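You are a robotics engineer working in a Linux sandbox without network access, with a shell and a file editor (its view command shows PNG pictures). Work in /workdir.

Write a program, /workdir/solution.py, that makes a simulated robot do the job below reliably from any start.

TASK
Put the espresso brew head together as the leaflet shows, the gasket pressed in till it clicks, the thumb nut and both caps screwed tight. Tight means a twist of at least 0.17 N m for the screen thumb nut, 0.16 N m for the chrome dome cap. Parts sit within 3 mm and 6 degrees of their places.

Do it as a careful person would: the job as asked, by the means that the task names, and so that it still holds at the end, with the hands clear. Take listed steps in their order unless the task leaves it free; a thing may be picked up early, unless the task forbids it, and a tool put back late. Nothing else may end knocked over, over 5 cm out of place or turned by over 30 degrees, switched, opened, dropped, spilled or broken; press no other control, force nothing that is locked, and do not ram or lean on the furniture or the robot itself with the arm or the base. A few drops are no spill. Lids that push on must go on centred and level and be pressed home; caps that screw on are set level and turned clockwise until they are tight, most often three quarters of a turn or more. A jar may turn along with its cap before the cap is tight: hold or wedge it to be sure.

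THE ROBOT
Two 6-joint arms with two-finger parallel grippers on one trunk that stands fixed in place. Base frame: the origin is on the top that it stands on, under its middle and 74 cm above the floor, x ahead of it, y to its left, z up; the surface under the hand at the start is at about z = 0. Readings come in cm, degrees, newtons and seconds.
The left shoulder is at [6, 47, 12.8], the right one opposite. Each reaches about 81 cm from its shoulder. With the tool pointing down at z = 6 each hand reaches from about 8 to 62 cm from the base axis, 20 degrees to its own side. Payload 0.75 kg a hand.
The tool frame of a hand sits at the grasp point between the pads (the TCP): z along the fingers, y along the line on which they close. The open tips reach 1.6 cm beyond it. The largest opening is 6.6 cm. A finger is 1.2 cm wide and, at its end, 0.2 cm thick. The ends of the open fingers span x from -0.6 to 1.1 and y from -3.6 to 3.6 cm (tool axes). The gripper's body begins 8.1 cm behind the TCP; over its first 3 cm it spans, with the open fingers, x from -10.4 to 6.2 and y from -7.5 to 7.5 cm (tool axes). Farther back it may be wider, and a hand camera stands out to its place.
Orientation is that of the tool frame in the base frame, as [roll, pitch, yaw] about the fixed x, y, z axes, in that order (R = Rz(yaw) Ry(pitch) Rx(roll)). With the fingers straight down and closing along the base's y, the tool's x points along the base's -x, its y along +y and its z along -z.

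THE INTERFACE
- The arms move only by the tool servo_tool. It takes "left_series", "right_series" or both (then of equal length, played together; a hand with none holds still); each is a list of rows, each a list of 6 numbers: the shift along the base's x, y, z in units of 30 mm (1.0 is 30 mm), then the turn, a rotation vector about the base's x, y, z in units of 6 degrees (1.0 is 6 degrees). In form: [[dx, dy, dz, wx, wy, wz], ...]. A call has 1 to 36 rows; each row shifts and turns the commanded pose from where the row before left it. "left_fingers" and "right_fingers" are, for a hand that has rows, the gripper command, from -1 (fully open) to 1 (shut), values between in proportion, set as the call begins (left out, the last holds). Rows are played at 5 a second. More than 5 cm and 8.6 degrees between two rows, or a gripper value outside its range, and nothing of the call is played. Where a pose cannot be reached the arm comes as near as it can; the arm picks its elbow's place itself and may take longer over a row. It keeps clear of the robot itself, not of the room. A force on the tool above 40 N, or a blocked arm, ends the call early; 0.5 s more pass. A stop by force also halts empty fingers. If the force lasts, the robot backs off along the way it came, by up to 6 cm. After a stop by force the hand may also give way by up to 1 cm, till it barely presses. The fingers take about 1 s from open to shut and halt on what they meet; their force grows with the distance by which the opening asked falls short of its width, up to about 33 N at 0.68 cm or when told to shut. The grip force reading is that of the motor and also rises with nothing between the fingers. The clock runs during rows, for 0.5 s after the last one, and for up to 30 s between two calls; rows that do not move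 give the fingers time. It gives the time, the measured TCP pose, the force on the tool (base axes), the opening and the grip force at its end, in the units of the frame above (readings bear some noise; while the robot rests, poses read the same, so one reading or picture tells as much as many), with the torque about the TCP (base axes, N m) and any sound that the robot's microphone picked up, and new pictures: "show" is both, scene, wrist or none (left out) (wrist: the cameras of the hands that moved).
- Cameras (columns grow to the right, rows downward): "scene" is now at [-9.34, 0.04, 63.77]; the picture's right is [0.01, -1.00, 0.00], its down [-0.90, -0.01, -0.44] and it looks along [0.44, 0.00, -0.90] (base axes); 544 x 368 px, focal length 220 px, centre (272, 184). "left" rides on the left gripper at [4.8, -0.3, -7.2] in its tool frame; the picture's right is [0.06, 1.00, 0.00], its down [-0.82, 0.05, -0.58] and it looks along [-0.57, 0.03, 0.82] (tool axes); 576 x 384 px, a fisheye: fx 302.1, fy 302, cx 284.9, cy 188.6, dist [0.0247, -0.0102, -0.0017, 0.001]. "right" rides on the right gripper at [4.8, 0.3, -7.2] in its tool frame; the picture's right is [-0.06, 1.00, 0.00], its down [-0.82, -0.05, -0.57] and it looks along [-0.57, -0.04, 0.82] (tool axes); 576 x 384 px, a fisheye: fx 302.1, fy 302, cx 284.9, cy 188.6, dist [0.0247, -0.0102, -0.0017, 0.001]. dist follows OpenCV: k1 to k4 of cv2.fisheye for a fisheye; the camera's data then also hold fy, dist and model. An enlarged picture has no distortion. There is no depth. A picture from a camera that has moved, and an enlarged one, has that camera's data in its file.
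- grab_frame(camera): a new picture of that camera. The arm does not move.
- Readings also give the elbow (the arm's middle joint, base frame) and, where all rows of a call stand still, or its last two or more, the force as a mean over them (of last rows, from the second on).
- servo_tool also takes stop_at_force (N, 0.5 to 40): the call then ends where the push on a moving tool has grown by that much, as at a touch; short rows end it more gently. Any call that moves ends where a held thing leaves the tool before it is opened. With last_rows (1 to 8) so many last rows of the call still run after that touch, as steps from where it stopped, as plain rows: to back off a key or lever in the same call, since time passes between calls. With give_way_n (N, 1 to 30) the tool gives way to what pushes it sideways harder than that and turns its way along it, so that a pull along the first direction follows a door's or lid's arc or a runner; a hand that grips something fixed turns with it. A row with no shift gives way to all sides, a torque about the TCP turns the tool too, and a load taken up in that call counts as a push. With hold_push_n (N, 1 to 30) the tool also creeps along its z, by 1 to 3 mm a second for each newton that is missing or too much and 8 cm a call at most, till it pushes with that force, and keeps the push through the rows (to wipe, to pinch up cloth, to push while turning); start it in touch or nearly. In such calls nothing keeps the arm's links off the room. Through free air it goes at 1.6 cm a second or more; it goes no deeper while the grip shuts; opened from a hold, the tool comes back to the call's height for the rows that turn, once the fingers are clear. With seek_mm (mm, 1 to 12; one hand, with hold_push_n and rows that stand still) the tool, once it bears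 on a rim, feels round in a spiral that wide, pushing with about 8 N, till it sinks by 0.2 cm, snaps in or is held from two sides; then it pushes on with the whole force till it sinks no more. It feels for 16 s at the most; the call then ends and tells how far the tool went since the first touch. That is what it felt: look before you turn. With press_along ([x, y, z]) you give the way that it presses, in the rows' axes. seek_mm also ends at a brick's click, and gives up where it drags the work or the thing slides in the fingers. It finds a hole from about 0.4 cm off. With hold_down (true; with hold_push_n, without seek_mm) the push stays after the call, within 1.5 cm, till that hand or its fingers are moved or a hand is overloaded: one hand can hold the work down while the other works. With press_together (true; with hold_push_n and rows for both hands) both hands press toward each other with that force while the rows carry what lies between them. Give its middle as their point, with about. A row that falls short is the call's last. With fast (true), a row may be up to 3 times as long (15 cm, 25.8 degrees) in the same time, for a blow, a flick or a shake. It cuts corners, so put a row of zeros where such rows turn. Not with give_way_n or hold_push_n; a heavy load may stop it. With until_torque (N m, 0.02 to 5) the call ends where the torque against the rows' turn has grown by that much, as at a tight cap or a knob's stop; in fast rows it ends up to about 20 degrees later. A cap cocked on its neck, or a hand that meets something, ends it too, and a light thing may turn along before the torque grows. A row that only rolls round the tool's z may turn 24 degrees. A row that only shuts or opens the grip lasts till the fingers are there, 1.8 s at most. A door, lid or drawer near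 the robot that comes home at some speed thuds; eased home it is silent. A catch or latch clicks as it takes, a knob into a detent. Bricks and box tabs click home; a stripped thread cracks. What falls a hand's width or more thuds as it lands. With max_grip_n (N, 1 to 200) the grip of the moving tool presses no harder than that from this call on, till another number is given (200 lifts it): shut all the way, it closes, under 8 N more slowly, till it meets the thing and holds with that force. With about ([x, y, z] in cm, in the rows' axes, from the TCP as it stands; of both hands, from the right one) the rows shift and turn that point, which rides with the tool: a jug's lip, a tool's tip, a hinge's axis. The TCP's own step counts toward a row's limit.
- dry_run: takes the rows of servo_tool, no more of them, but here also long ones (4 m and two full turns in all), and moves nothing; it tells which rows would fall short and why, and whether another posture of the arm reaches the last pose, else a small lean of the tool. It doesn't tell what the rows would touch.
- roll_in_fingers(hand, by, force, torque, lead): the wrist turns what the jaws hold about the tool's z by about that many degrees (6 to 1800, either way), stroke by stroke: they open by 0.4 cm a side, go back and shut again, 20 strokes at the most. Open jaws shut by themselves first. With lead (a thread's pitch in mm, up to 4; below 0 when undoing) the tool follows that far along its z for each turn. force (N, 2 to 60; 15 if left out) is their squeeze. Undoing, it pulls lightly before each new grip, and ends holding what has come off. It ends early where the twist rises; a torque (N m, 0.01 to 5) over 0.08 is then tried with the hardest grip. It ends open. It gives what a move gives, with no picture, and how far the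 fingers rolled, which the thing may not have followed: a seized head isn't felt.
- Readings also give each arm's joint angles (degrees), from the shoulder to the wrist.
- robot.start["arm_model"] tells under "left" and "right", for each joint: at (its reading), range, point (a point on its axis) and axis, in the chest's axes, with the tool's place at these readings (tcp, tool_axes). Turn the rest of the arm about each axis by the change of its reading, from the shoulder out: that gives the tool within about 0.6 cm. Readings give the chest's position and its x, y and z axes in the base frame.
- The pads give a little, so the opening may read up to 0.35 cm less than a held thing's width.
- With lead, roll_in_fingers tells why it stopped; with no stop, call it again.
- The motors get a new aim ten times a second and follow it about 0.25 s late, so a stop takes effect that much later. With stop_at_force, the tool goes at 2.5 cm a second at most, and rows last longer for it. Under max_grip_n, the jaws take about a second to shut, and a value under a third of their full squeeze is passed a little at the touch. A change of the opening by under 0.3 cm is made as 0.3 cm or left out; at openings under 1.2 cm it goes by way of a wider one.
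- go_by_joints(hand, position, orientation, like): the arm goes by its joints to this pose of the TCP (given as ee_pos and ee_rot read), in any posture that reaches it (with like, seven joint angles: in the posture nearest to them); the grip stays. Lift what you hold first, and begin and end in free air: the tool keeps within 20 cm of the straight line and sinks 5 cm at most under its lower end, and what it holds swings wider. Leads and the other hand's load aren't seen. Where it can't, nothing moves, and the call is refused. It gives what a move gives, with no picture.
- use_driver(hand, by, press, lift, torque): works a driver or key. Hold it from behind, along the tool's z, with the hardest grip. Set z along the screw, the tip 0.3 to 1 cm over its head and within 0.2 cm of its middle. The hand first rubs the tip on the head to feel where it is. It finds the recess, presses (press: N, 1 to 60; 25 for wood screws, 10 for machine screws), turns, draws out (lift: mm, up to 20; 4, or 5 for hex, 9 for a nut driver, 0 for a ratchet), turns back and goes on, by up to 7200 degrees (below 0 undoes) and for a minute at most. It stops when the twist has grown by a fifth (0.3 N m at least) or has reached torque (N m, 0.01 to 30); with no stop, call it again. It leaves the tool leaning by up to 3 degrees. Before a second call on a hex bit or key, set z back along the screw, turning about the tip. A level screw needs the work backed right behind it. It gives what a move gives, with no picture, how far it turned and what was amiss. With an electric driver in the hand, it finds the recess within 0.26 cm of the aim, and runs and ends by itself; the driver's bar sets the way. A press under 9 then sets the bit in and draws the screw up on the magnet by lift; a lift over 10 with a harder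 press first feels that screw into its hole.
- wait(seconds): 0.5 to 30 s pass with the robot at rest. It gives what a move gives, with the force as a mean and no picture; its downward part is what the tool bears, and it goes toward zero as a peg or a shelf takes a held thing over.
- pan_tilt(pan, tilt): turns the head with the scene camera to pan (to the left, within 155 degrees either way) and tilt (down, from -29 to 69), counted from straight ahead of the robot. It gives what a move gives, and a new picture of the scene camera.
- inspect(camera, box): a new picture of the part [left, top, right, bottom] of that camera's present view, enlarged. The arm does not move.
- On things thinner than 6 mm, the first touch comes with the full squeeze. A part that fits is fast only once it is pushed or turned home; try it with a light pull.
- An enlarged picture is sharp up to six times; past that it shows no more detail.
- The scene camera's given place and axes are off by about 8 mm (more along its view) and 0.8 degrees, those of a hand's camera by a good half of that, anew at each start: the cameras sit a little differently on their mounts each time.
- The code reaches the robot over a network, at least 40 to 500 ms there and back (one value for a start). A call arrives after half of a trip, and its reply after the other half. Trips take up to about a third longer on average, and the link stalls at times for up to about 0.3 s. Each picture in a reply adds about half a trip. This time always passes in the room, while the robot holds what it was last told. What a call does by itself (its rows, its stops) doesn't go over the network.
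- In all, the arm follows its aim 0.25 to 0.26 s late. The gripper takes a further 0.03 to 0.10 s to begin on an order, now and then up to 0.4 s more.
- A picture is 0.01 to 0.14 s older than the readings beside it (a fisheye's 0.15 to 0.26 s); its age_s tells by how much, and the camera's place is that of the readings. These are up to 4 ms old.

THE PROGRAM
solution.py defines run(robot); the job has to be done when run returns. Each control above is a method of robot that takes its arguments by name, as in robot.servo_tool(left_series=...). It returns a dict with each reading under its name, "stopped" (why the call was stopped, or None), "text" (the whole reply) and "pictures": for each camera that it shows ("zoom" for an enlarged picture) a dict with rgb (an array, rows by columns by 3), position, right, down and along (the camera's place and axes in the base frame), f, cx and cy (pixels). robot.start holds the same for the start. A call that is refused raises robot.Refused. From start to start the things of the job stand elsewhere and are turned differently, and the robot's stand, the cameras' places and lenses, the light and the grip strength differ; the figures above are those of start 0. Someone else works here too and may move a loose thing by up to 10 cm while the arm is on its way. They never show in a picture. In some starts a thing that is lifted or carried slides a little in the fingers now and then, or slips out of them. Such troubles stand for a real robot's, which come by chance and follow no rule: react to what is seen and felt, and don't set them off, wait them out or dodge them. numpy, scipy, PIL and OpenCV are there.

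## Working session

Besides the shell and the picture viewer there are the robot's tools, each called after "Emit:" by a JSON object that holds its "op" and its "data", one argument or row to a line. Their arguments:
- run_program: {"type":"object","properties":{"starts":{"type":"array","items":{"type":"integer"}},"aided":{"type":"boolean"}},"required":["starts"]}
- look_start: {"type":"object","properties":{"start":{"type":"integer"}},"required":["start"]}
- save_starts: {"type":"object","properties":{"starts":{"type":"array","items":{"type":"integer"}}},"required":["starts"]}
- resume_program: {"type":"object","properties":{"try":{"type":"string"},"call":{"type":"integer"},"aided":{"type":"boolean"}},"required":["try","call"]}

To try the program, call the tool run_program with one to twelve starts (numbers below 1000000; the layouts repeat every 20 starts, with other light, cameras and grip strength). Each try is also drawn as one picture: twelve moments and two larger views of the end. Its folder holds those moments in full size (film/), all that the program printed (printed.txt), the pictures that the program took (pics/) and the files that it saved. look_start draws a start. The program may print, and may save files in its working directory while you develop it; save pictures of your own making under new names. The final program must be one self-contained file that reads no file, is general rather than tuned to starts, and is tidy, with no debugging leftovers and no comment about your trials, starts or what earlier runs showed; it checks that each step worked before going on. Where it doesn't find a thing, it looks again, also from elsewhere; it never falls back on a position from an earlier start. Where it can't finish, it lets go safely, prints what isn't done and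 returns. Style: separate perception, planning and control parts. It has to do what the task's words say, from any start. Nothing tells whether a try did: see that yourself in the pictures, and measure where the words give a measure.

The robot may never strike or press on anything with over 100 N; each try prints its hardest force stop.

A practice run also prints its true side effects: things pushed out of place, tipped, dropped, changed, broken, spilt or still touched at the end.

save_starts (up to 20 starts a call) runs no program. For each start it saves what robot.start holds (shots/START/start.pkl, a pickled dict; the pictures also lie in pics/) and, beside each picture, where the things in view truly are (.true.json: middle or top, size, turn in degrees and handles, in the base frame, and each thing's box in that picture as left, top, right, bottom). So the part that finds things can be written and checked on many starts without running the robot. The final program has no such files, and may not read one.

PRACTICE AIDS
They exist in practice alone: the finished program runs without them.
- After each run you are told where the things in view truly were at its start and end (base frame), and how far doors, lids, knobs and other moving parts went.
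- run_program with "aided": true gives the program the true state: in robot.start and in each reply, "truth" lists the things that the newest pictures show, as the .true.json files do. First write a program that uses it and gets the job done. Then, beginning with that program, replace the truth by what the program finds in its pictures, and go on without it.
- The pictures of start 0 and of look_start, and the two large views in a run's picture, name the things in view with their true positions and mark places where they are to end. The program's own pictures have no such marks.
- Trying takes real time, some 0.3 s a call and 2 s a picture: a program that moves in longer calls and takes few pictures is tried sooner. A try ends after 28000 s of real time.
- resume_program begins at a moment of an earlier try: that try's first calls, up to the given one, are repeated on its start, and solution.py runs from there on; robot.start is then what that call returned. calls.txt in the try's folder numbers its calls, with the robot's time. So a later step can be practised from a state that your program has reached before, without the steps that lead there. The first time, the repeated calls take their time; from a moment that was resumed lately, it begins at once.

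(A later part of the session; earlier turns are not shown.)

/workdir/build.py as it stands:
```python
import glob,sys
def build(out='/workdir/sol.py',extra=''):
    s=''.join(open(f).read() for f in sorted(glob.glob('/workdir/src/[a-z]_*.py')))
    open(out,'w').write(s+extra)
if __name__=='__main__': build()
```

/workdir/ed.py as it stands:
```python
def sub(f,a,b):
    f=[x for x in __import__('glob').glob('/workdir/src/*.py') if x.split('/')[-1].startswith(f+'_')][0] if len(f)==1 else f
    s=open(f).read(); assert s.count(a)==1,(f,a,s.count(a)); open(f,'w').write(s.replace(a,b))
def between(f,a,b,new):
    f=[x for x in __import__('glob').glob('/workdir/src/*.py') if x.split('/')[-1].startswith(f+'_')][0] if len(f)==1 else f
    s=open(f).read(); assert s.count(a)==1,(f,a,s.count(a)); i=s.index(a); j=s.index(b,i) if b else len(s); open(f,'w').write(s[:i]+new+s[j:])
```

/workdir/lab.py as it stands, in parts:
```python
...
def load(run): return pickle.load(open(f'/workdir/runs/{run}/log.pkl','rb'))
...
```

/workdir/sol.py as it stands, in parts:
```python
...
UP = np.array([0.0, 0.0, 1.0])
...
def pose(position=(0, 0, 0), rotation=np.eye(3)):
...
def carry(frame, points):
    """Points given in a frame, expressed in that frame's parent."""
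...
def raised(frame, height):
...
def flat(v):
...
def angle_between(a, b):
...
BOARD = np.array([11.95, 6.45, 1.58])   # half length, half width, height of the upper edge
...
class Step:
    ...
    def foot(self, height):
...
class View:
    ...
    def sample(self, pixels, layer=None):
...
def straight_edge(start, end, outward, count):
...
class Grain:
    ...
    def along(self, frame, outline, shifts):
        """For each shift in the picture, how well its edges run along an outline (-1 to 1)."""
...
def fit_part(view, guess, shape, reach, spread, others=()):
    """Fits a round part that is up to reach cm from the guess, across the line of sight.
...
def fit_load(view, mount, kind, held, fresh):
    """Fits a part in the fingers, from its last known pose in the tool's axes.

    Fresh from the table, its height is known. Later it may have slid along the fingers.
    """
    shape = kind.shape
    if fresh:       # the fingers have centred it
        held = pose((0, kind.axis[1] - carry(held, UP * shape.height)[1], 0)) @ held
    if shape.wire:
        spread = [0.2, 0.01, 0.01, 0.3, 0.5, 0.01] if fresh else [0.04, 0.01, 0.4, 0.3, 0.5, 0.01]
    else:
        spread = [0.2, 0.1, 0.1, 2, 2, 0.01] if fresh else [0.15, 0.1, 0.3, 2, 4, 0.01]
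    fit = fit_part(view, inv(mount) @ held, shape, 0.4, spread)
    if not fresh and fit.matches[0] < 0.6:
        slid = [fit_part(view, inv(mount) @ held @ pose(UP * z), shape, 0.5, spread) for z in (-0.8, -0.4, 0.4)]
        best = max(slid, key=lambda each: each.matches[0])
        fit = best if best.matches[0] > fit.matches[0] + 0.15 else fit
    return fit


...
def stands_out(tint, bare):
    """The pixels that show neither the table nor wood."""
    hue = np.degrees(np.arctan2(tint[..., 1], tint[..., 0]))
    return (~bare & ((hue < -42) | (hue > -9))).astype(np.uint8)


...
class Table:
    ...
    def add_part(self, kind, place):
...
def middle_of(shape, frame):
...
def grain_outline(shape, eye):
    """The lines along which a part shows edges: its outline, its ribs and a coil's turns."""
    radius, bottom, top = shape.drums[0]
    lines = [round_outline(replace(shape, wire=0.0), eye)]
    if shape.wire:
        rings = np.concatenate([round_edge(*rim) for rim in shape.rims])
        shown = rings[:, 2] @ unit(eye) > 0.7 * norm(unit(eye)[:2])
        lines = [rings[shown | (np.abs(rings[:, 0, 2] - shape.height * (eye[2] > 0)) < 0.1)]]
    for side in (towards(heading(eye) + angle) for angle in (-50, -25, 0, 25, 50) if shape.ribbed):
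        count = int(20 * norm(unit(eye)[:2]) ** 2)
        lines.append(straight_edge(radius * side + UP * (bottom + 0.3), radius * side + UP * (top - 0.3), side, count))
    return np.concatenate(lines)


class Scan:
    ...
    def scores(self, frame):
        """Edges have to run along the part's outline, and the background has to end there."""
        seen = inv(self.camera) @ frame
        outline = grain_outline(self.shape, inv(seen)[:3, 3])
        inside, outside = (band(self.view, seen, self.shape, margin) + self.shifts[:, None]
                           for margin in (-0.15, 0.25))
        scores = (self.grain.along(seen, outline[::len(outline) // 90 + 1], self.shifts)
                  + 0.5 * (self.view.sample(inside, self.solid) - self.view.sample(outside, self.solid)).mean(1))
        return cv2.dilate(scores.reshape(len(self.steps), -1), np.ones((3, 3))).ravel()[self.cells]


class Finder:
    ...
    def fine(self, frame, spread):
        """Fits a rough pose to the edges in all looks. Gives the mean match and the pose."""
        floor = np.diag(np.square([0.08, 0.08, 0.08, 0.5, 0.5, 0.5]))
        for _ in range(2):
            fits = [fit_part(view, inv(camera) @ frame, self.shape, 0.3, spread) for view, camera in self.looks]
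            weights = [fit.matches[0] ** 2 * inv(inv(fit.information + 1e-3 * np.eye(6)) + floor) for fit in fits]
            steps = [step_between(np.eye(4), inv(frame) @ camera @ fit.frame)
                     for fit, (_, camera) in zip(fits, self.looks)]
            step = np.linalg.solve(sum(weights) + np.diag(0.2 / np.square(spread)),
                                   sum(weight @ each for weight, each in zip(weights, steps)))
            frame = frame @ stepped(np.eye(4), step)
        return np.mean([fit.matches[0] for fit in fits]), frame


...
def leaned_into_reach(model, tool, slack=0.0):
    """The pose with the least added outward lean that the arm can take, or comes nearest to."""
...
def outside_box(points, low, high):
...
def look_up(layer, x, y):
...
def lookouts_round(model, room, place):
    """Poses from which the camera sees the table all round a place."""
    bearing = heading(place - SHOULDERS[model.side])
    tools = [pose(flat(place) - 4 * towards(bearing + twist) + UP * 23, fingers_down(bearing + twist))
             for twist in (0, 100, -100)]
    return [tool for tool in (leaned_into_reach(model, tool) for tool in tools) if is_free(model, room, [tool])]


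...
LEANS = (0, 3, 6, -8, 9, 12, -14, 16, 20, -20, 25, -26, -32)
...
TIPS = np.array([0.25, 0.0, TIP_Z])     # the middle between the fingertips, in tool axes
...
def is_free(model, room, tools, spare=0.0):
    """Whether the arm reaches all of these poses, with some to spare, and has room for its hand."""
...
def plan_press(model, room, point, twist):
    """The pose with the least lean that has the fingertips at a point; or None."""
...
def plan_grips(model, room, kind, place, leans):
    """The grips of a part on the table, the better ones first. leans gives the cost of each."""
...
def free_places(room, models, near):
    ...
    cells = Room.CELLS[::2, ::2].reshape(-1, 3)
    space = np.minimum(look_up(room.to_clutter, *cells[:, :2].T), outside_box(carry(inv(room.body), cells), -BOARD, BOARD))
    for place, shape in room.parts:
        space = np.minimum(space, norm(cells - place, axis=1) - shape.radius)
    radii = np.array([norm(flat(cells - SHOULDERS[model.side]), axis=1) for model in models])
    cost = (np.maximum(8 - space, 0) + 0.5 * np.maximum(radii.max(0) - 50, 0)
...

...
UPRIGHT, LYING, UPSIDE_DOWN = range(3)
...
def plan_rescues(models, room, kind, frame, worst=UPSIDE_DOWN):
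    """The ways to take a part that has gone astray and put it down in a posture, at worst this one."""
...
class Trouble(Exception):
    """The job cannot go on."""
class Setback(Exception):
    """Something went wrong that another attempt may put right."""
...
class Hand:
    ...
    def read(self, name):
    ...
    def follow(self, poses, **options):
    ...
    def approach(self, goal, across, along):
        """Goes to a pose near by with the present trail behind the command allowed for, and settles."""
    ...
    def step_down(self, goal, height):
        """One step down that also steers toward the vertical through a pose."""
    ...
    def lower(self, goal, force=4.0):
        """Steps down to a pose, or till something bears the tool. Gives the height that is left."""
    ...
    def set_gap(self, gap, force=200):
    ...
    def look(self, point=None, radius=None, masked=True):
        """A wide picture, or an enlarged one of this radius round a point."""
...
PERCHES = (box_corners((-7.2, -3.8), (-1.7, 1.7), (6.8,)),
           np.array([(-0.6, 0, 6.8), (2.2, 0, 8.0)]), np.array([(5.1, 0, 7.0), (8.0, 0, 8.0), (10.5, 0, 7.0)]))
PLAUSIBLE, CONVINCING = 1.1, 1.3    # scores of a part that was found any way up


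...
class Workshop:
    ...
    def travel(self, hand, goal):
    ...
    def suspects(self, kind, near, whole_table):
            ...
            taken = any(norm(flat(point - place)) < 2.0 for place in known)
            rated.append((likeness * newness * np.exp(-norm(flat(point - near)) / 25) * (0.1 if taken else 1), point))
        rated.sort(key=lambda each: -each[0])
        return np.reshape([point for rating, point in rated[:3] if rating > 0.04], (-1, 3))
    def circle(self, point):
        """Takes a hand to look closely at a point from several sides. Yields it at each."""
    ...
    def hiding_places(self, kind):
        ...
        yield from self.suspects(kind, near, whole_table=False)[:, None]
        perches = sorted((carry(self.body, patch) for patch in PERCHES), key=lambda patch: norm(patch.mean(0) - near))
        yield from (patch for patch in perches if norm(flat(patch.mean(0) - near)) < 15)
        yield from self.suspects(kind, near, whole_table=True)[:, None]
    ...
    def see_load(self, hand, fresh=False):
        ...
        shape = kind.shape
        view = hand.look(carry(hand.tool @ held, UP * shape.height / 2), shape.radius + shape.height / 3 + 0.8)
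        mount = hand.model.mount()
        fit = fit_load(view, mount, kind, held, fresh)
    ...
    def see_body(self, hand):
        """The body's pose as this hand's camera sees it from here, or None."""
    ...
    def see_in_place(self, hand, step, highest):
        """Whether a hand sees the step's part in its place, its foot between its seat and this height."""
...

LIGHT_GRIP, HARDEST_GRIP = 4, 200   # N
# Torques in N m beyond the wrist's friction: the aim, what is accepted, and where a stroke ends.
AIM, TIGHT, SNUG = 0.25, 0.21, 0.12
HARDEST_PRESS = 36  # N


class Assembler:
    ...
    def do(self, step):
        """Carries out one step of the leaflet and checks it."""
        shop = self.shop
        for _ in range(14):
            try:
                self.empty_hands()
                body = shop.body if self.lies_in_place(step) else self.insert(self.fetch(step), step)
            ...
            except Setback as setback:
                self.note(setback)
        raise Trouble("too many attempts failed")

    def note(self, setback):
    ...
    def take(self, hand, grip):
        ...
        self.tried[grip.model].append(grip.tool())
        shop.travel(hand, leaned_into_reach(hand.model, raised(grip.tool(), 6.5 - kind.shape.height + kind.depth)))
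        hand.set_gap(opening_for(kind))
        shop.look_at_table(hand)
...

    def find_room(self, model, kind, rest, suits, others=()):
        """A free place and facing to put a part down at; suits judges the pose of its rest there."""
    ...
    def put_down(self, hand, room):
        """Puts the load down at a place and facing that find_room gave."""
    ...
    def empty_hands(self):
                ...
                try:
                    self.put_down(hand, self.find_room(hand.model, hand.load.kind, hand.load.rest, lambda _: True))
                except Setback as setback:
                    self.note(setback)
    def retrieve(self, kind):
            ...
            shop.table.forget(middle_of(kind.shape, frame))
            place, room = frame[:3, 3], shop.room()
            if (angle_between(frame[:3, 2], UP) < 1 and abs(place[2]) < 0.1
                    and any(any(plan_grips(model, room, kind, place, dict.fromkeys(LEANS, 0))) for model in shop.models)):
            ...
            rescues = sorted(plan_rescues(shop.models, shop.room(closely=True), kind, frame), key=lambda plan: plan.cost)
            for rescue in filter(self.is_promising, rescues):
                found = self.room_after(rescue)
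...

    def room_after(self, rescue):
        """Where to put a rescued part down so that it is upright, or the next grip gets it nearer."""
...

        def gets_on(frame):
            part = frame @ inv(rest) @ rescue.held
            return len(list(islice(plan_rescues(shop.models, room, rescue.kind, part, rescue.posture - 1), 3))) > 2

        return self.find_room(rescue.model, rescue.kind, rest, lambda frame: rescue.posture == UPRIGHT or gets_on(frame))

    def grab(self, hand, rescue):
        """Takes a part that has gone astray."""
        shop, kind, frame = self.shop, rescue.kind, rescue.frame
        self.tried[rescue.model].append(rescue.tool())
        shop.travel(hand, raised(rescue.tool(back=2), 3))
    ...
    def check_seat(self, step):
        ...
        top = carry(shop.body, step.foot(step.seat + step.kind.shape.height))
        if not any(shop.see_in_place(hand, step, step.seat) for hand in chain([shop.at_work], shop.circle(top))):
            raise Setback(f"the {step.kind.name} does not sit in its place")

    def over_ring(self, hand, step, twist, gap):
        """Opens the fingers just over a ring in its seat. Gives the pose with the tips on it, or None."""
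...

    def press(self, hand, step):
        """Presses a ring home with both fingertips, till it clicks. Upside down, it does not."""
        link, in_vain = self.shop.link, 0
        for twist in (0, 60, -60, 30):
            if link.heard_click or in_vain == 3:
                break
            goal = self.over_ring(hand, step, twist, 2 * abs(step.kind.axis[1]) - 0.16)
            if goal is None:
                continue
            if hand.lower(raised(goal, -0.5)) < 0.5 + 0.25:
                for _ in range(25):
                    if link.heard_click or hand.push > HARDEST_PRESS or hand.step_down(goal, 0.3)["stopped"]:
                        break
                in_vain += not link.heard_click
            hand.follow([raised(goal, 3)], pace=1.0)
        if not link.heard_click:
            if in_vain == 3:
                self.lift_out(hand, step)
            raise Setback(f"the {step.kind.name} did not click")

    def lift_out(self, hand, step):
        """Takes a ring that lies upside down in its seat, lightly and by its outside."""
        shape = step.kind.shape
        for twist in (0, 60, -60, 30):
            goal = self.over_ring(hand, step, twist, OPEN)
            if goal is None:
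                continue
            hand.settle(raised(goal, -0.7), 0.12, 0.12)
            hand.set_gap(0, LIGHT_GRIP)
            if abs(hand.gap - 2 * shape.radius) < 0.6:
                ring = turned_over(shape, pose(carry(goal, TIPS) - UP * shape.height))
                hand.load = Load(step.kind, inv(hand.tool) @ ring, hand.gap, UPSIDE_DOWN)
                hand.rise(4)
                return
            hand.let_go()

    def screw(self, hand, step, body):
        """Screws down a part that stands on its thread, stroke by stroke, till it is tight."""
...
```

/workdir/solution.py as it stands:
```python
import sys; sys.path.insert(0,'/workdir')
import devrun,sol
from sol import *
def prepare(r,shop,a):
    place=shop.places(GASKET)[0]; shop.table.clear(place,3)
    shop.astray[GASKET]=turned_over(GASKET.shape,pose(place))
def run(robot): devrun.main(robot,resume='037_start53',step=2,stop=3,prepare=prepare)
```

```bash
cd /workdir && cp -r src tmp/bk/src_048 && cat > /tmp/e.py <<'E'
from ed import *
sub('j','''LIGHT_GRIP, HARDEST_GRIP = 4, 200   # N
# Torques in N m beyond the wrist's friction: the aim, what is accepted, and where a stroke ends.
AIM, TIGHT, SNUG = 0.25, 0.21, 0.12
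HARDEST_PRESS = 36  # N
''','''HARDEST_GRIP, HARDEST_PRESS = 200, 36   # N
# Torques in N m beyond the wrist's friction: the aim, what is accepted, and where a stroke ends.
AIM, TIGHT, SNUG = 0.25, 0.21, 0.12
''')
sub('j','''        shop = self.shop
        for _ in range(14):
            try:
                self.empty_hands()''','''        shop, setbacks = self.shop, []
        while len(setbacks) < 14 and all(setbacks.count(each) < 6 for each in setbacks):
            try:
                self.empty_hands()''')
sub('j','''                self.note(setback)
        raise Trouble("too many attempts failed")''','''                self.note(setback)
                setbacks.append(str(setback))
        raise Trouble("too many attempts failed")''')
between('j','    def over_ring(','    def screw(','''    def press(self, hand, step):
        """Presses a ring home with both fingertips, till it clicks."""
        link, in_vain = self.shop.link, 0
        for twist in (0, 60, -60, 30):
            goal = None if link.heard_click else self.over_ring(hand, step, twist)
            if goal is None:
                continue
            if hand.lower(raised(goal, -0.5)) < 0.5 + 0.25:
                for _ in range(25):
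                    if link.heard_click or hand.push > HARDEST_PRESS or hand.step_down(goal, 0.3)["stopped"]:
                        break
                in_vain += not link.heard_click
            hand.follow([raised(goal, 3)], pace=1.0)
            if in_vain == 3:
                raise Trouble("it does not click under a firm push")
        if not link.heard_click:
            raise Setback(f"the {step.kind.name} did not click")

    def over_ring(self, hand, step, twist):
        """Holds the fingertips just over a ring's wall. Gives the pose with them on it, or None."""
        shop, top = self.shop, step.foot(step.seat + step.kind.shape.height)
        tool = plan_press(hand.model, shop.room(), carry(shop.body, top), twist)
        if tool is None:
            return None
        shop.travel(hand, leaned_into_reach(hand.model, raised(tool, 4)))
        hand.set_gap(2 * abs(step.kind.axis[1]) - 0.16)
        body = shop.see_body(hand)
        if body is None:
            return None
        goal = pose(carry(body, top) - carry(tool, TIPS)) @ tool
        hand.approach(raised(goal, 0.9), 0.07, 0.25)
        return goal

''')
sub('d','''    hue = np.degrees''','''    hue = np.degrees''')
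sub('d','''        slid = [fit_part(view, inv(mount) @ held @ pose(UP * z), shape, 0.5, spread) for z in (-0.8, -0.4, 0.4)]
''','''        slid = [fit_part(view, inv(mount) @ held @ pose(UP * z), shape, 0.5, spread)
                for z in (-0.8, -0.4, 0.4)]
''')
sub('e','''        lines.append(straight_edge(radius * side + UP * (bottom + 0.3), radius * side + UP * (top - 0.3), side, count))
''','''        lines.append(straight_edge(radius * side + UP * (bottom + 0.3),
                                   radius * side + UP * (top - 0.3), side, count))
''')
sub('e','''        scores = (self.grain.along(seen, outline[::len(outline) // 90 + 1], self.shifts)
                  + 0.5 * (self.view.sample(inside, self.solid) - self.view.sample(outside, self.solid)).mean(1))
''','''        contrast = (self.view.sample(inside, self.solid) - self.view.sample(outside, self.solid)).mean(1)
        scores = self.grain.along(seen, outline[::len(outline) // 90 + 1], self.shifts) + 0.5 * contrast
''')
sub('e','''            fits = [fit_part(view, inv(camera) @ frame, self.shape, 0.3, spread) for view, camera in self.looks]
            weights = [fit.matches[0] ** 2 * inv(inv(fit.information + 1e-3 * np.eye(6)) + floor) for fit in fits]
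''','''            fits = [fit_part(view, inv(camera) @ frame, self.shape, 0.3, spread)
                    for view, camera in self.looks]
            weights = [fit.matches[0] ** 2 * inv(inv(fit.information + 1e-3 * np.eye(6)) + floor)
                       for fit in fits]
''')
sub('g','''    return [tool for tool in (leaned_into_reach(model, tool) for tool in tools) if is_free(model, room, [tool])]
''','''    tools = [leaned_into_reach(model, tool) for tool in tools]
    return [tool for tool in tools if is_free(model, room, [tool])]
''')
sub('g','''    space = np.minimum(look_up(room.to_clutter, *cells[:, :2].T), outside_box(carry(inv(room.body), cells), -BOARD, BOARD))
''','''    space = np.minimum(look_up(room.to_clutter, *cells[:, :2].T),
                       outside_box(carry(inv(room.body), cells), -BOARD, BOARD))
''')
sub('i','''           np.array([(-0.6, 0, 6.8), (2.2, 0, 8.0)]), np.array([(5.1, 0, 7.0), (8.0, 0, 8.0), (10.5, 0, 7.0)]))
''','''           np.array([(-0.6, 0, 6.8), (2.2, 0, 8.0)]),
           np.array([(5.1, 0, 7.0), (8.0, 0, 8.0), (10.5, 0, 7.0)]))
''')
sub('i','''            rated.append((likeness * newness * np.exp(-norm(flat(point - near)) / 25) * (0.1 if taken else 1), point))
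''','''            nearness = np.exp(-norm(flat(point - near)) / 25)
            rated.append((likeness * newness * nearness * (0.1 if taken else 1), point))
''')
sub('i','''        perches = sorted((carry(self.body, patch) for patch in PERCHES), key=lambda patch: norm(patch.mean(0) - near))
''','''        perches = [carry(self.body, patch) for patch in PERCHES]
        perches.sort(key=lambda patch: norm(patch.mean(0) - near))
''')
sub('i','''        view = hand.look(carry(hand.tool @ held, UP * shape.height / 2), shape.radius + shape.height / 3 + 0.8)
''','''        view = hand.look(middle_of(shape, hand.tool @ held), shape.radius + shape.height / 3 + 0.8)
''')
sub('j','''        shop.travel(hand, leaned_into_reach(hand.model, raised(grip.tool(), 6.5 - kind.shape.height + kind.depth)))
''','''        above = raised(grip.tool(), 6.5 - kind.shape.height + kind.depth)
        shop.travel(hand, leaned_into_reach(hand.model, above))
''')
sub('j','''                    self.put_down(hand, self.find_room(hand.model, hand.load.kind, hand.load.rest, lambda _: True))
''','''                    self.put_down(hand, self.find_room(hand.model, hand.load.kind, hand.load.rest))
''')
sub('j','''    def find_room(self, model, kind, rest, suits, others=()):''','''    def find_room(self, model, kind, rest, suits=lambda frame: True, others=()):''')
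between('j','''            place, room = frame[:3, 3], shop.room()
''','''            for rescue in filter(''','''            if self.stands_ready(kind, frame):
                shop.table.add_part(kind, frame[:3, 3])
                del shop.astray[kind]
                return
            rescues = plan_rescues(shop.models, shop.room(closely=True), kind, frame)
''')
sub('j','''            for rescue in filter(self.is_promising, rescues):''','''            for rescue in filter(self.is_promising, sorted(rescues, key=lambda plan: plan.cost)):''')
sub('j','''    def room_after(self, rescue):''','''    def stands_ready(self, kind, frame):
        """Whether a part stands upright on the table, where a hand can take it in the usual way."""
        place, room, leans = frame[:3, 3], self.shop.room(), dict.fromkeys(LEANS, 0)
        return (angle_between(frame[:3, 2], UP) < 1 and abs(place[2]) < 0.1
                and any(any(plan_grips(model, room, kind, place, leans)) for model in self.shop.models))

    def room_after(self, rescue):''')
between('j','''        def gets_on(frame):''','''    def grab(''','''        def gets_on(frame):
            if rescue.posture == UPRIGHT:
                return True
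            part = frame @ inv(rest) @ rescue.held
            sequels = plan_rescues(shop.models, room, rescue.kind, part, rescue.posture - 1)
            return len(list(islice(sequels, 3))) > 2

        return self.find_room(rescue.model, rescue.kind, rest, gets_on)

''')
sub('j','''        if not any(shop.see_in_place(hand, step, step.seat) for hand in chain([shop.at_work], shop.circle(top))):
''','''        lookers = chain([shop.at_work], shop.circle(top))
        if not any(shop.see_in_place(hand, step, step.seat) for hand in lookers):
''')
E
PYTHONPATH=. python3 /tmp/e.py && python3 build.py && awk 'length>110 {print FILENAME": "FNR": "length}' src/*.py; cat > /tmp/lint.py <<'E'
import ast,re,collections,builtins
s=open('/workdir/sol.py').read(); t=ast.parse(s)
words=collections.Counter(re.findall(r'[A-Za-z_]\w*',s))
for n in ast.walk(t):
    if isinstance(n,(ast.FunctionDef,ast.ClassDef)) and words[n.name]<2 and n.name!='run': print('unused',n.name)
    if isinstance(n,ast.Name) and isinstance(n.ctx,ast.Store) and words[n.id]<2: print('unused var',n.id,n.lineno)
    if isinstance(n,ast.alias) and words[(n.asname or n.name).split('.')[-1]]<2: print('unused import',n.name)
import symtable
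def walk(tb,top):
    for y in tb.get_symbols():
        if y.is_global() and y.is_referenced() and y.get_name() not in top and not hasattr(builtins,y.get_name()): print('undefined',y.get_name(),tb.get_name())
        if tb.get_type()=='function' and (y.is_assigned() or y.is_parameter()) and not y.is_referenced() and y.get_name() not in('_','self','.0') and not any(c.lookup(y.get_name()).is_free() for c in tb.get_children() if y.get_name() in c.get_identifiers()): print('unused local',y.get_name(),tb.get_name(),tb.get_lineno())
    for c in tb.get_children(): walk(c,top)
tb=symtable.symtable(s,'sol','exec'); walk(tb,{y.get_name() for y in tb.get_symbols() if y.is_assigned() or y.is_imported() or y.is_namespace()})
E
cp /tmp/lint.py tmp/lint.py; python3 /tmp/lint.py; python3 -c "import sol"; wc -l sol.py
```

```text
unused local ys box_corners 104
unused local zs box_corners 104
unused local radius coil_outline 304
unused local half_gap finger_corners 370
unused local eye lambda 533
unused local size fit_part 598
unused local body add_look 743
unused local place forget 760
unused local kinds forget 760
unused local radius hide_brew_head 827
unused local margin band 863
unused local way band 863
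unused local floor fine 934
unused local floor calibrate 1084
unused local apart_from __init__ 1209
unused local side between_stances 1247
unused local points routes 1257
unused local room lookouts_round 1279
unused local bearing lookouts_round 1279
unused local held plan_on_body 1346
unused local room plan_stroke 1360
unused local room plan_step 1432
unused local step plan_step 1432
unused local place plan_step 1432
unused local relay plan_step 1432
unused local usable free_places 1449
unused local level odd_grips 1502
unused local start stroke 1739
unused local kind places 1843
unused local kind examine 2029
unused local radius examine 2029
unused local looks examine 2029
unused local frame lambda 2235
2530 sol.py
```

```bash
cd /workdir && cp sol.py solution.py && cp -r src tmp/bk/src_049
```

```text
(no output)
```

Emit:
{"op": "run_program", "data": {
  "starts": [92,93,94,95,96,97,98,99,100,101,102,103]
}}

```text
start 92: the program ran to its end; ended at 2310 s after 1168 calls; force stops 0; side effects: none; picture: runs/049_start92/film.png
truly, at the start (base frame, cm): brew head body middle [22.2, 2.1, 4.1], turned 47.0 degrees; brass diffuser middle [30.8, 22.1, 0.8], turned 86.0 degrees; shower screen middle [34.0, 32.1, 0.6], turned 54.0 degrees; brass valve pin middle [41.3, -7.7, 2.0], turned -166.0 degrees; valve spring middle [11.7, -32.2, 1.2], turned 6.0 degrees; blue jet filter middle [15.6, -15.0, 2.0], turned 109.0 degrees; group gasket middle [7.8, 25.6, 0.8], turned -73.0 degrees; screen thumb nut middle [42.3, 3.1, 0.7], turned 24.0 degrees; chrome dome cap middle [32.8, -31.5, 1.7], turned -135.0 degrees; chrome dome cap middle [38.3, -17.3, 1.7], turned 66.0 degrees; leaflet middle [58.2, -4.6, 13.3], turned -81.0 degrees
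truly, at the end (base frame, cm): brew head body middle [22.1, 2.3, 4.1], turned 46.0 degrees; brass diffuser middle [18.2, -1.6, 6.0], turned 67.0 degrees; shower screen middle [18.2, -1.7, 6.4], turned 0.0 degrees; brass valve pin middle [23.6, 3.9, 7.0], turned 125.0 degrees; blue jet filter middle [27.7, 8.1, 7.0], turned 135.0 degrees; group gasket middle [18.2, -1.6, 6.0], turned 146.0 degrees; screen thumb nut middle [18.2, -1.6, 7.7], turned 80.0 degrees; chrome dome cap middle [27.7, 8.0, 8.3], turned 30.0 degrees; chrome dome cap middle [23.6, 3.9, 8.3], turned 93.0 degrees
Setback: the group gasket has gone astray.
Setback: the dome cap has gone astray.
The brew head is put together.

start 93: the program ran to its end; ended at 1085 s after 653 calls; force stops 0; side effects: none; picture: runs/049_start93/film.png
truly, at the start (base frame, cm): brew head body middle [27.2, -17.6, 4.1], turned -174.0 degrees; brass diffuser middle [22.0, 5.7, 0.8], turned 26.0 degrees; shower screen middle [35.0, -5.1, 0.6], turned 19.0 degrees; brass valve pin middle [27.1, -44.0, 2.0], turned 141.0 degrees; valve spring middle [1.1, -27.6, 1.2], turned 56.0 degrees; blue jet filter middle [30.7, -29.9, 2.0], turned -179.0 degrees; group gasket middle [25.7, 21.0, 0.8], turned -123.0 degrees; screen thumb nut middle [6.1, 23.5, 0.7], turned 28.0 degrees; chrome dome cap middle [18.8, -0.6, 1.7], turned -20.0 degrees; chrome dome cap middle [25.0, -34.2, 1.7], turned -65.0 degrees; leaflet middle [54.3, -14.3, 13.3], turned -95.0 degrees
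truly, at the end (base frame, cm): brew head body middle [27.2, -17.7, 4.1], turned -174.0 degrees; brass diffuser middle [32.7, -17.2, 6.0], turned 14.0 degrees; shower screen middle [32.7, -17.2, 6.4], turned 11.0 degrees; brass valve pin middle [25.0, -17.9, 7.0], turned -173.0 degrees; blue jet filter middle [19.2, -18.5, 7.0], turned -151.0 degrees; group gasket middle [32.7, -17.2, 6.0], turned -91.0 degrees; screen thumb nut middle [32.7, -17.2, 7.7], turned -5.0 degrees; chrome dome cap middle [19.2, -18.5, 8.3], turned 6.0 degrees; chrome dome cap middle [25.0, -17.9, 8.3], turned -75.0 degrees
The brew head is put together.

start 94: the program ran to its end; ended at 1014 s after 612 calls; force stops 0; side effects: none; picture: runs/049_start94/film.png
truly, at the start (base frame, cm): brew head body middle [28.5, -1.5, 4.1], turned -19.0 degrees; brass diffuser middle [20.3, 17.5, 0.8], turned -2.0 degrees; shower screen middle [26.5, 25.4, 0.6], turned -129.0 degrees; brass valve pin middle [27.9, -40.2, 2.0], turned -171.0 degrees; valve spring middle [15.8, -21.3, 1.2], turned 52.0 degrees; blue jet filter middle [32.3, -17.8, 2.0], turned 111.0 degrees; group gasket middle [35.7, 17.1, 0.8], turned -110.0 degrees; screen thumb nut middle [31.0, 35.6, 0.7], turned 44.0 degrees; chrome dome cap middle [37.9, -32.0, 1.7], turned 7.0 degrees; chrome dome cap middle [9.3, -15.9, 1.7], turned 62.0 degrees; leaflet middle [58.8, -13.0, 13.3], turned -84.0 degrees
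truly, at the end (base frame, cm): brew head body middle [28.4, -1.3, 4.1], turned -22.0 degrees; brass diffuser middle [23.3, 0.7, 6.0], turned 50.0 degrees; shower screen middle [23.2, 0.7, 6.4], turned -127.0 degrees; brass valve pin middle [30.5, -2.1, 7.0], turned -128.0 degrees; valve spring middle [30.5, -2.1, 7.8], turned 45.0 degrees; blue jet filter middle [35.9, -4.2, 7.0], turned 116.0 degrees; group gasket middle [23.3, 0.7, 6.0], turned -139.0 degrees; screen thumb nut middle [23.3, 0.7, 7.7], turned 20.0 degrees; chrome dome cap middle [35.8, -4.3, 8.3], turned 141.0 degrees; chrome dome cap middle [30.4, -2.1, 8.3], turned 41.0 degrees
The brew head is put together.

start 95: the program ran to its end; ended at 1066 s after 599 calls; force stops 0; side effects: none; picture: runs/049_start95/film.png
truly, at the start (base frame, cm): brew head body middle [21.9, -4.3, 4.1], turned -125.0 degrees; brass diffuser middle [43.9, -0.3, 0.8], turned -84.0 degrees; shower screen middle [31.0, 31.5, 0.6], turned 75.0 degrees; brass valve pin middle [30.8, -37.2, 2.0], turned -66.0 degrees; valve spring middle [47.2, -9.8, 1.2], turned 58.0 degrees; blue jet filter middle [37.2, -25.9, 2.0], turned 45.0 degrees; group gasket middle [44.3, 15.6, 0.8], turned 147.0 degrees; screen thumb nut middle [24.8, 21.5, 0.7], turned 96.0 degrees; chrome dome cap middle [48.0, -28.7, 1.7], turned -147.0 degrees; chrome dome cap middle [38.4, -34.8, 1.7], turned -9.0 degrees; leaflet middle [63.1, -2.5, 13.3], turned -82.0 degrees
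truly, at the end (base frame, cm): brew head body middle [21.8, -4.2, 4.1], turned -124.0 degrees; brass diffuser middle [25.0, 0.4, 6.0], turned -76.0 degrees; shower screen middle [24.9, 0.4, 6.4], turned 38.0 degrees; brass valve pin middle [20.6, -6.0, 7.0], turned -3.0 degrees; blue jet filter middle [17.3, -10.8, 7.0], turned 83.0 degrees; group gasket middle [24.9, 0.3, 6.0], turned 44.0 degrees; screen thumb nut middle [24.9, 0.3, 7.7], turned 96.0 degrees; chrome dome cap middle [17.3, -10.8, 8.3], turned -48.0 degrees; chrome dome cap middle [20.6, -6.0, 8.3], turned 46.0 degrees
Setback: the valve spring is not where it was seen.
The brew head is put together.

start 96: the program ran to its end; ended at 1267 s after 769 calls; force stops 0; side effects: none; picture: runs/049_start96/film.png
truly, at the start (base frame, cm): brew head body middle [32.4, -5.3, 4.1], turned 75.0 degrees; brass diffuser middle [19.1, 1.8, 0.8], turned -168.0 degrees; shower screen middle [25.4, 13.1, 0.6], turned 45.0 degrees; brass valve pin middle [21.0, -35.1, 2.0], turned 129.0 degrees; valve spring middle [11.4, -23.1, 1.2], turned 157.0 degrees; blue jet filter middle [42.6, -21.3, 2.0], turned 150.0 degrees; group gasket middle [25.7, 28.5, 0.8], turned -144.0 degrees; screen thumb nut middle [14.7, 15.4, 0.7], turned 31.0 degrees; chrome dome cap middle [26.8, -29.6, 1.7], turned 168.0 degrees; chrome dome cap middle [32.6, -37.3, 1.7], turned -24.0 degrees; leaflet middle [56.3, -8.6, 13.3], turned -90.0 degrees
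truly, at the end (base frame, cm): brew head body middle [32.4, -5.3, 4.1], turned 75.0 degrees; brass diffuser middle [31.0, -10.6, 6.0], turned 171.0 degrees; shower screen middle [31.0, -10.6, 6.4], turned 41.0 degrees; blue jet filter middle [34.4, 2.4, 7.0], turned 72.0 degrees; group gasket middle [31.0, -10.6, 6.0], turned 73.0 degrees; screen thumb nut middle [31.0, -10.6, 7.7], turned -4.0 degrees; chrome dome cap middle [34.4, 2.5, 8.3], turned -159.0 degrees; chrome dome cap middle [32.9, -3.1, 8.3], turned 13.0 degrees
The brew head is put together.

start 97: the program ran to its end; ended at 1266 s after 604 calls; force stops 0; side effects: none; picture: runs/049_start97/film.png
truly, at the start (base frame, cm): brew head body middle [25.6, 3.2, 4.1], turned -29.0 degrees; brass diffuser middle [7.0, 17.6, 0.8], turned -66.0 degrees; shower screen middle [29.0, 20.6, 0.6], turned 105.0 degrees; brass valve pin middle [26.4, -15.6, 2.0], turned 80.0 degrees; valve spring middle [31.8, -22.8, 1.2], turned -41.0 degrees; blue jet filter middle [19.1, -44.9, 2.0], turned -31.0 degrees; group gasket middle [46.4, 32.9, 0.8], turned -62.0 degrees; screen thumb nut middle [9.5, 27.4, 0.7], turned 6.0 degrees; chrome dome cap middle [43.1, -27.4, 1.7], turned -158.0 degrees; chrome dome cap middle [36.2, -18.0, 1.7], turned -14.0 degrees; leaflet middle [56.9, 2.2, 13.3], turned -102.0 degrees
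truly, at the end (base frame, cm): brew head body middle [25.5, 3.2, 4.1], turned -29.0 degrees; shower screen middle [20.8, 5.8, 6.4], turned 100.0 degrees; brass valve pin middle [27.4, 2.0, 7.0], turned 91.0 degrees; valve spring middle [27.4, 2.0, 7.8], turned -17.0 degrees; group gasket middle [20.7, 5.9, 6.0], turned 37.0 degrees; screen thumb nut middle [20.7, 5.9, 7.7], turned 0.0 degrees; chrome dome cap middle [27.4, 2.1, 8.3], turned -99.0 degrees; chrome dome cap middle [32.5, -0.8, 8.3], turned -41.0 degrees
The brew head is put together.

start 98: the program ran to its end; ended at 1405 s after 760 calls; force stops 0; side effects: none; picture: runs/049_start98/film.png
truly, at the start (base frame, cm): brew head body middle [36.2, 7.8, 4.1], turned 118.0 degrees; brass diffuser middle [9.8, 29.4, 0.8], turned -13.0 degrees; shower screen middle [17.9, 36.6, 0.6], turned 64.0 degrees; brass valve pin middle [45.3, -19.6, 2.0], turned 152.0 degrees; valve spring middle [20.4, -34.3, 1.2], turned -55.0 degrees; blue jet filter middle [43.5, -14.8, 2.0], turned -159.0 degrees; group gasket middle [20.5, 26.6, 0.8], turned -109.0 degrees; screen thumb nut middle [41.0, 31.1, 0.7], turned -8.0 degrees; chrome dome cap middle [37.6, -20.3, 1.7], turned 168.0 degrees; chrome dome cap middle [14.4, -17.4, 1.7], turned -142.0 degrees; leaflet middle [67.6, 7.4, 13.3], turned -90.0 degrees
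truly, at the end (base frame, cm): brew head body middle [36.0, 7.8, 4.1], turned 117.0 degrees; brass diffuser middle [38.5, 2.9, 6.0], turned 15.0 degrees; shower screen middle [38.5, 2.9, 6.4], turned 53.0 degrees; brass valve pin middle [35.0, 9.8, 7.0], turned -142.0 degrees; blue jet filter middle [32.4, 15.0, 7.0], turned -102.0 degrees; group gasket middle [38.4, 2.9, 6.0], turned -95.0 degrees; screen thumb nut middle [38.4, 2.9, 7.7], turned -56.0 degrees; chrome dome cap middle [35.0, 9.8, 8.3], turned -125.0 degrees; chrome dome cap middle [32.4, 15.0, 8.3], turned -116.0 degrees
The brew head is put together.

start 99: the program ran to its end; ended at 1225 s after 707 calls; force stops 0; side effects: none; picture: runs/049_start99/film.png
truly, at the start (base frame, cm): brew head body middle [28.3, 3.0, 4.1], turned 109.0 degrees; brass diffuser middle [31.4, 25.2, 0.8], turned 50.0 degrees; shower screen middle [40.8, 36.8, 0.6], turned -113.0 degrees; brass valve pin middle [40.7, -22.8, 2.0], turned -177.0 degrees; valve spring middle [10.5, -12.7, 1.2], turned 30.0 degrees; blue jet filter middle [54.9, -10.2, 2.0], turned 174.0 degrees; group gasket middle [47.6, 15.1, 0.8], turned -87.0 degrees; screen thumb nut middle [25.8, 35.8, 0.7], turned 152.0 degrees; chrome dome cap middle [47.4, -37.2, 1.7], turned -95.0 degrees; chrome dome cap middle [40.5, -38.3, 1.7], turned 50.0 degrees; leaflet middle [70.7, 8.6, 13.3], turned -93.0 degrees
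truly, at the end (base frame, cm): brew head body middle [28.3, 3.0, 4.1], turned 109.0 degrees; brass diffuser middle [30.0, -2.3, 6.0], turned 43.0 degrees; shower screen middle [30.0, -2.3, 6.4], turned -167.0 degrees; brass valve pin middle [27.6, 5.1, 7.0], turned -145.0 degrees; group gasket middle [30.1, -2.2, 6.0], turned -81.0 degrees; screen thumb nut middle [30.1, -2.2, 7.7], turned 133.0 degrees; chrome dome cap middle [25.7, 10.5, 8.3], turned 18.0 degrees; chrome dome cap middle [27.6, 5.1, 8.3], turned 106.0 degrees
The brew head is put together.

start 100: the program ran to its end; ended at 1296 s after 790 calls; force stops 0; side effects: none; picture: runs/049_start100/film.png
truly, at the start (base frame, cm): brew head body middle [20.9, 5.8, 4.1], turned -103.0 degrees; brass diffuser middle [26.0, 27.3, 0.8], turned -55.0 degrees; shower screen middle [1.2, 27.9, 0.6], turned -77.0 degrees; brass valve pin middle [32.6, -4.3, 2.0], turned 72.0 degrees; valve spring middle [36.5, -27.5, 1.2], turned 90.0 degrees; blue jet filter middle [23.2, -25.7, 2.0], turned 155.0 degrees; group gasket middle [35.5, 37.5, 0.8], turned -24.0 degrees; screen thumb nut middle [7.7, 6.9, 0.7], turned 90.0 degrees; chrome dome cap middle [30.9, -24.3, 1.7], turned -39.0 degrees; chrome dome cap middle [11.4, -16.0, 1.7], turned 17.0 degrees; leaflet middle [51.6, 5.0, 13.3], turned -101.0 degrees
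truly, at the end (base frame, cm): brew head body middle [20.9, 5.8, 4.1], turned -103.0 degrees; brass diffuser middle [22.1, 11.2, 6.0], turned -75.0 degrees; shower screen middle [22.1, 11.2, 6.4], turned -40.0 degrees; brass valve pin middle [20.4, 3.7, 7.0], turned -48.0 degrees; valve spring middle [20.4, 3.7, 7.8], turned 135.0 degrees; blue jet filter middle [19.1, -2.0, 7.0], turned 177.0 degrees; group gasket middle [22.1, 11.2, 6.0], turned -132.0 degrees; screen thumb nut middle [22.1, 11.2, 7.7], turned 107.0 degrees; chrome dome cap middle [20.4, 3.7, 8.3], turned 4.0 degrees; chrome dome cap middle [19.1, -2.0, 8.3], turned 102.0 degrees
Setback: the valve pin has gone astray.
The brew head is put together.

start 101: the program ran to its end; ended at 1089 s after 629 calls; force stops 0; side effects: none; picture: runs/049_start101/film.png
truly, at the start (base frame, cm): brew head body middle [28.9, -9.1, 4.1], turned -23.0 degrees; brass diffuser middle [12.6, 12.3, 0.8], turned 28.0 degrees; shower screen middle [43.8, 7.7, 0.6], turned 149.0 degrees; brass valve pin middle [10.8, -33.9, 2.0], turned 17.0 degrees; valve spring middle [42.9, -23.8, 1.2], turned 167.0 degrees; blue jet filter middle [6.4, -11.6, 2.0], turned -175.0 degrees; group gasket middle [28.5, 30.6, 0.8], turned 39.0 degrees; screen thumb nut middle [29.9, 17.2, 0.7], turned -101.0 degrees; chrome dome cap middle [16.7, -25.2, 1.7], turned 174.0 degrees; chrome dome cap middle [27.9, -24.3, 1.7], turned -143.0 degrees; leaflet middle [59.9, -18.3, 13.3], turned -95.0 degrees
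truly, at the end (base frame, cm): brew head body middle [28.8, -9.3, 4.1], turned -23.0 degrees; brass diffuser middle [23.8, -7.1, 6.0], turned 20.0 degrees; shower screen middle [23.8, -7.1, 6.4], turned 139.0 degrees; valve spring middle [30.8, -10.2, 7.8], turned 90.0 degrees; group gasket middle [23.7, -7.1, 6.0], turned 79.0 degrees; screen thumb nut middle [23.7, -7.1, 7.7], turned -121.0 degrees; chrome dome cap middle [30.8, -10.2, 8.3], turned 165.0 degrees; chrome dome cap middle [36.1, -12.5, 8.3], turned -3.0 degrees
The brew head is put together.

start 102: the program ran to its end; ended at 490 s after 343 calls; force stops 0; side effects: none; picture: runs/049_start102/film.png
truly, at the start (base frame, cm): brew head body middle [29.2, -5.3, 4.1], turned -132.0 degrees; brass diffuser middle [9.8, 10.2, 0.8], turned 113.0 degrees; shower screen middle [27.1, 21.5, 0.6], turned -47.0 degrees; brass valve pin middle [20.7, -41.0, 2.0], turned -132.0 degrees; valve spring middle [13.1, -25.6, 1.2], turned -179.0 degrees; blue jet filter middle [13.4, -18.4, 2.0], turned 157.0 degrees; group gasket middle [34.4, 32.2, 0.8], turned 67.0 degrees; screen thumb nut middle [15.4, 21.2, 0.7], turned 10.0 degrees; chrome dome cap middle [30.0, -26.9, 1.7], turned 52.0 degrees; chrome dome cap middle [8.1, -31.3, 1.7], turned 15.0 degrees; leaflet middle [59.0, -5.9, 13.3], turned -97.0 degrees
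truly, at the end (base frame, cm): brew head body middle [29.2, -5.3, 4.1], turned -132.0 degrees; shower screen middle [32.8, -1.1, 6.4], turned -23.0 degrees; brass valve pin middle [20.7, -41.0, 2.0], turned -132.0 degrees; valve spring middle [13.1, -25.6, 1.2], turned -179.0 degrees; blue jet filter middle [13.4, -18.4, 2.0], turned 157.0 degrees; group gasket middle [32.8, -1.1, 6.0], turned 13.0 degrees; screen thumb nut middle [15.4, 21.2, 0.7], turned 10.0 degrees; chrome dome cap middle [30.0, -26.9, 1.7], turned 52.0 degrees; chrome dome cap middle [8.1, -31.3, 1.7], turned 15.0 degrees
Setback: the group gasket has gone astray.
Stopped at 'gasket round the screen': it does not click under a firm push.
Not done: gasket round the screen; thumb nut on the stud; pin into the middle port; spring over the pin; filter into the end port; cap on the middle port; cap on the end port

start 103: the program ran to its end; ended at 1222 s after 642 calls; force stops 0; side effects: none; picture: runs/049_start103/film.png
truly, at the start (base frame, cm): brew head body middle [23.5, -1.2, 4.1], turned 24.0 degrees; brass diffuser middle [44.9, 22.2, 0.8], turned -90.0 degrees; shower screen middle [23.0, 29.9, 0.6], turned -40.0 degrees; brass valve pin middle [47.9, -28.8, 2.0], turned -157.0 degrees; valve spring middle [41.2, -19.4, 1.2], turned -130.0 degrees; blue jet filter middle [47.6, -10.7, 2.0], turned -165.0 degrees; group gasket middle [35.8, 28.6, 0.8], turned -96.0 degrees; screen thumb nut middle [37.1, 17.3, 0.7], turned 180.0 degrees; chrome dome cap middle [30.1, -39.8, 1.7], turned -47.0 degrees; chrome dome cap middle [19.7, -21.8, 1.7], turned 76.0 degrees; leaflet middle [63.3, -9.9, 13.3], turned -91.0 degrees
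truly, at the end (base frame, cm): brew head body middle [23.1, -0.6, 4.1], turned 21.0 degrees; brass diffuser middle [18.0, -2.6, 6.0], turned -138.0 degrees; shower screen middle [17.9, -2.6, 6.4], turned -75.0 degrees; brass valve pin middle [25.1, 0.1, 7.0], turned 128.0 degrees; valve spring middle [25.2, 0.1, 7.8], turned -158.0 degrees; group gasket middle [17.9, -2.6, 6.0], turned -146.0 degrees; screen thumb nut middle [17.9, -2.6, 7.7], turned 16.0 degrees; chrome dome cap middle [30.6, 2.2, 8.3], turned -7.0 degrees; chrome dome cap middle [25.1, 0.1, 8.3], turned 82.0 degrees
The brew head is put together.
```

```bash
cd /workdir && cmp sol.py solution.py && ls runs/049_start102 runs/049_start102/film | head -40; cat runs/049_start102/printed.txt | tail -8; head -5 runs/049_start102/calls.txt; grep -c . runs/049_start102/calls.txt; ls runs/049_start102/pics | wc -l
```

```text
runs/049_start102:
calls.txt
film
film.png
pics
printed.txt
solution.py

runs/049_start102/film:
00_0s.png
01_25s.png
02_54s.png
03_86s.png
04_108s.png
05_138s.png
06_165s.png
07_204s.png
08_265s.png
09_335s.png
10_415s.png
11_490s.png
Setback: the group gasket has gone astray.
Stopped at 'gasket round the screen': it does not click under a firm push.
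Not done: gasket round the screen; thumb nut on the stud; pin into the middle port; spring over the pin; filter into the end port; cap on the middle port; cap on the end port
1 1.2 s servo_tool
2 1.3 s dry_run
3 5.7 s servo_tool
4 6.9 s servo_tool
5 7.0 s dry_run
343
126
```

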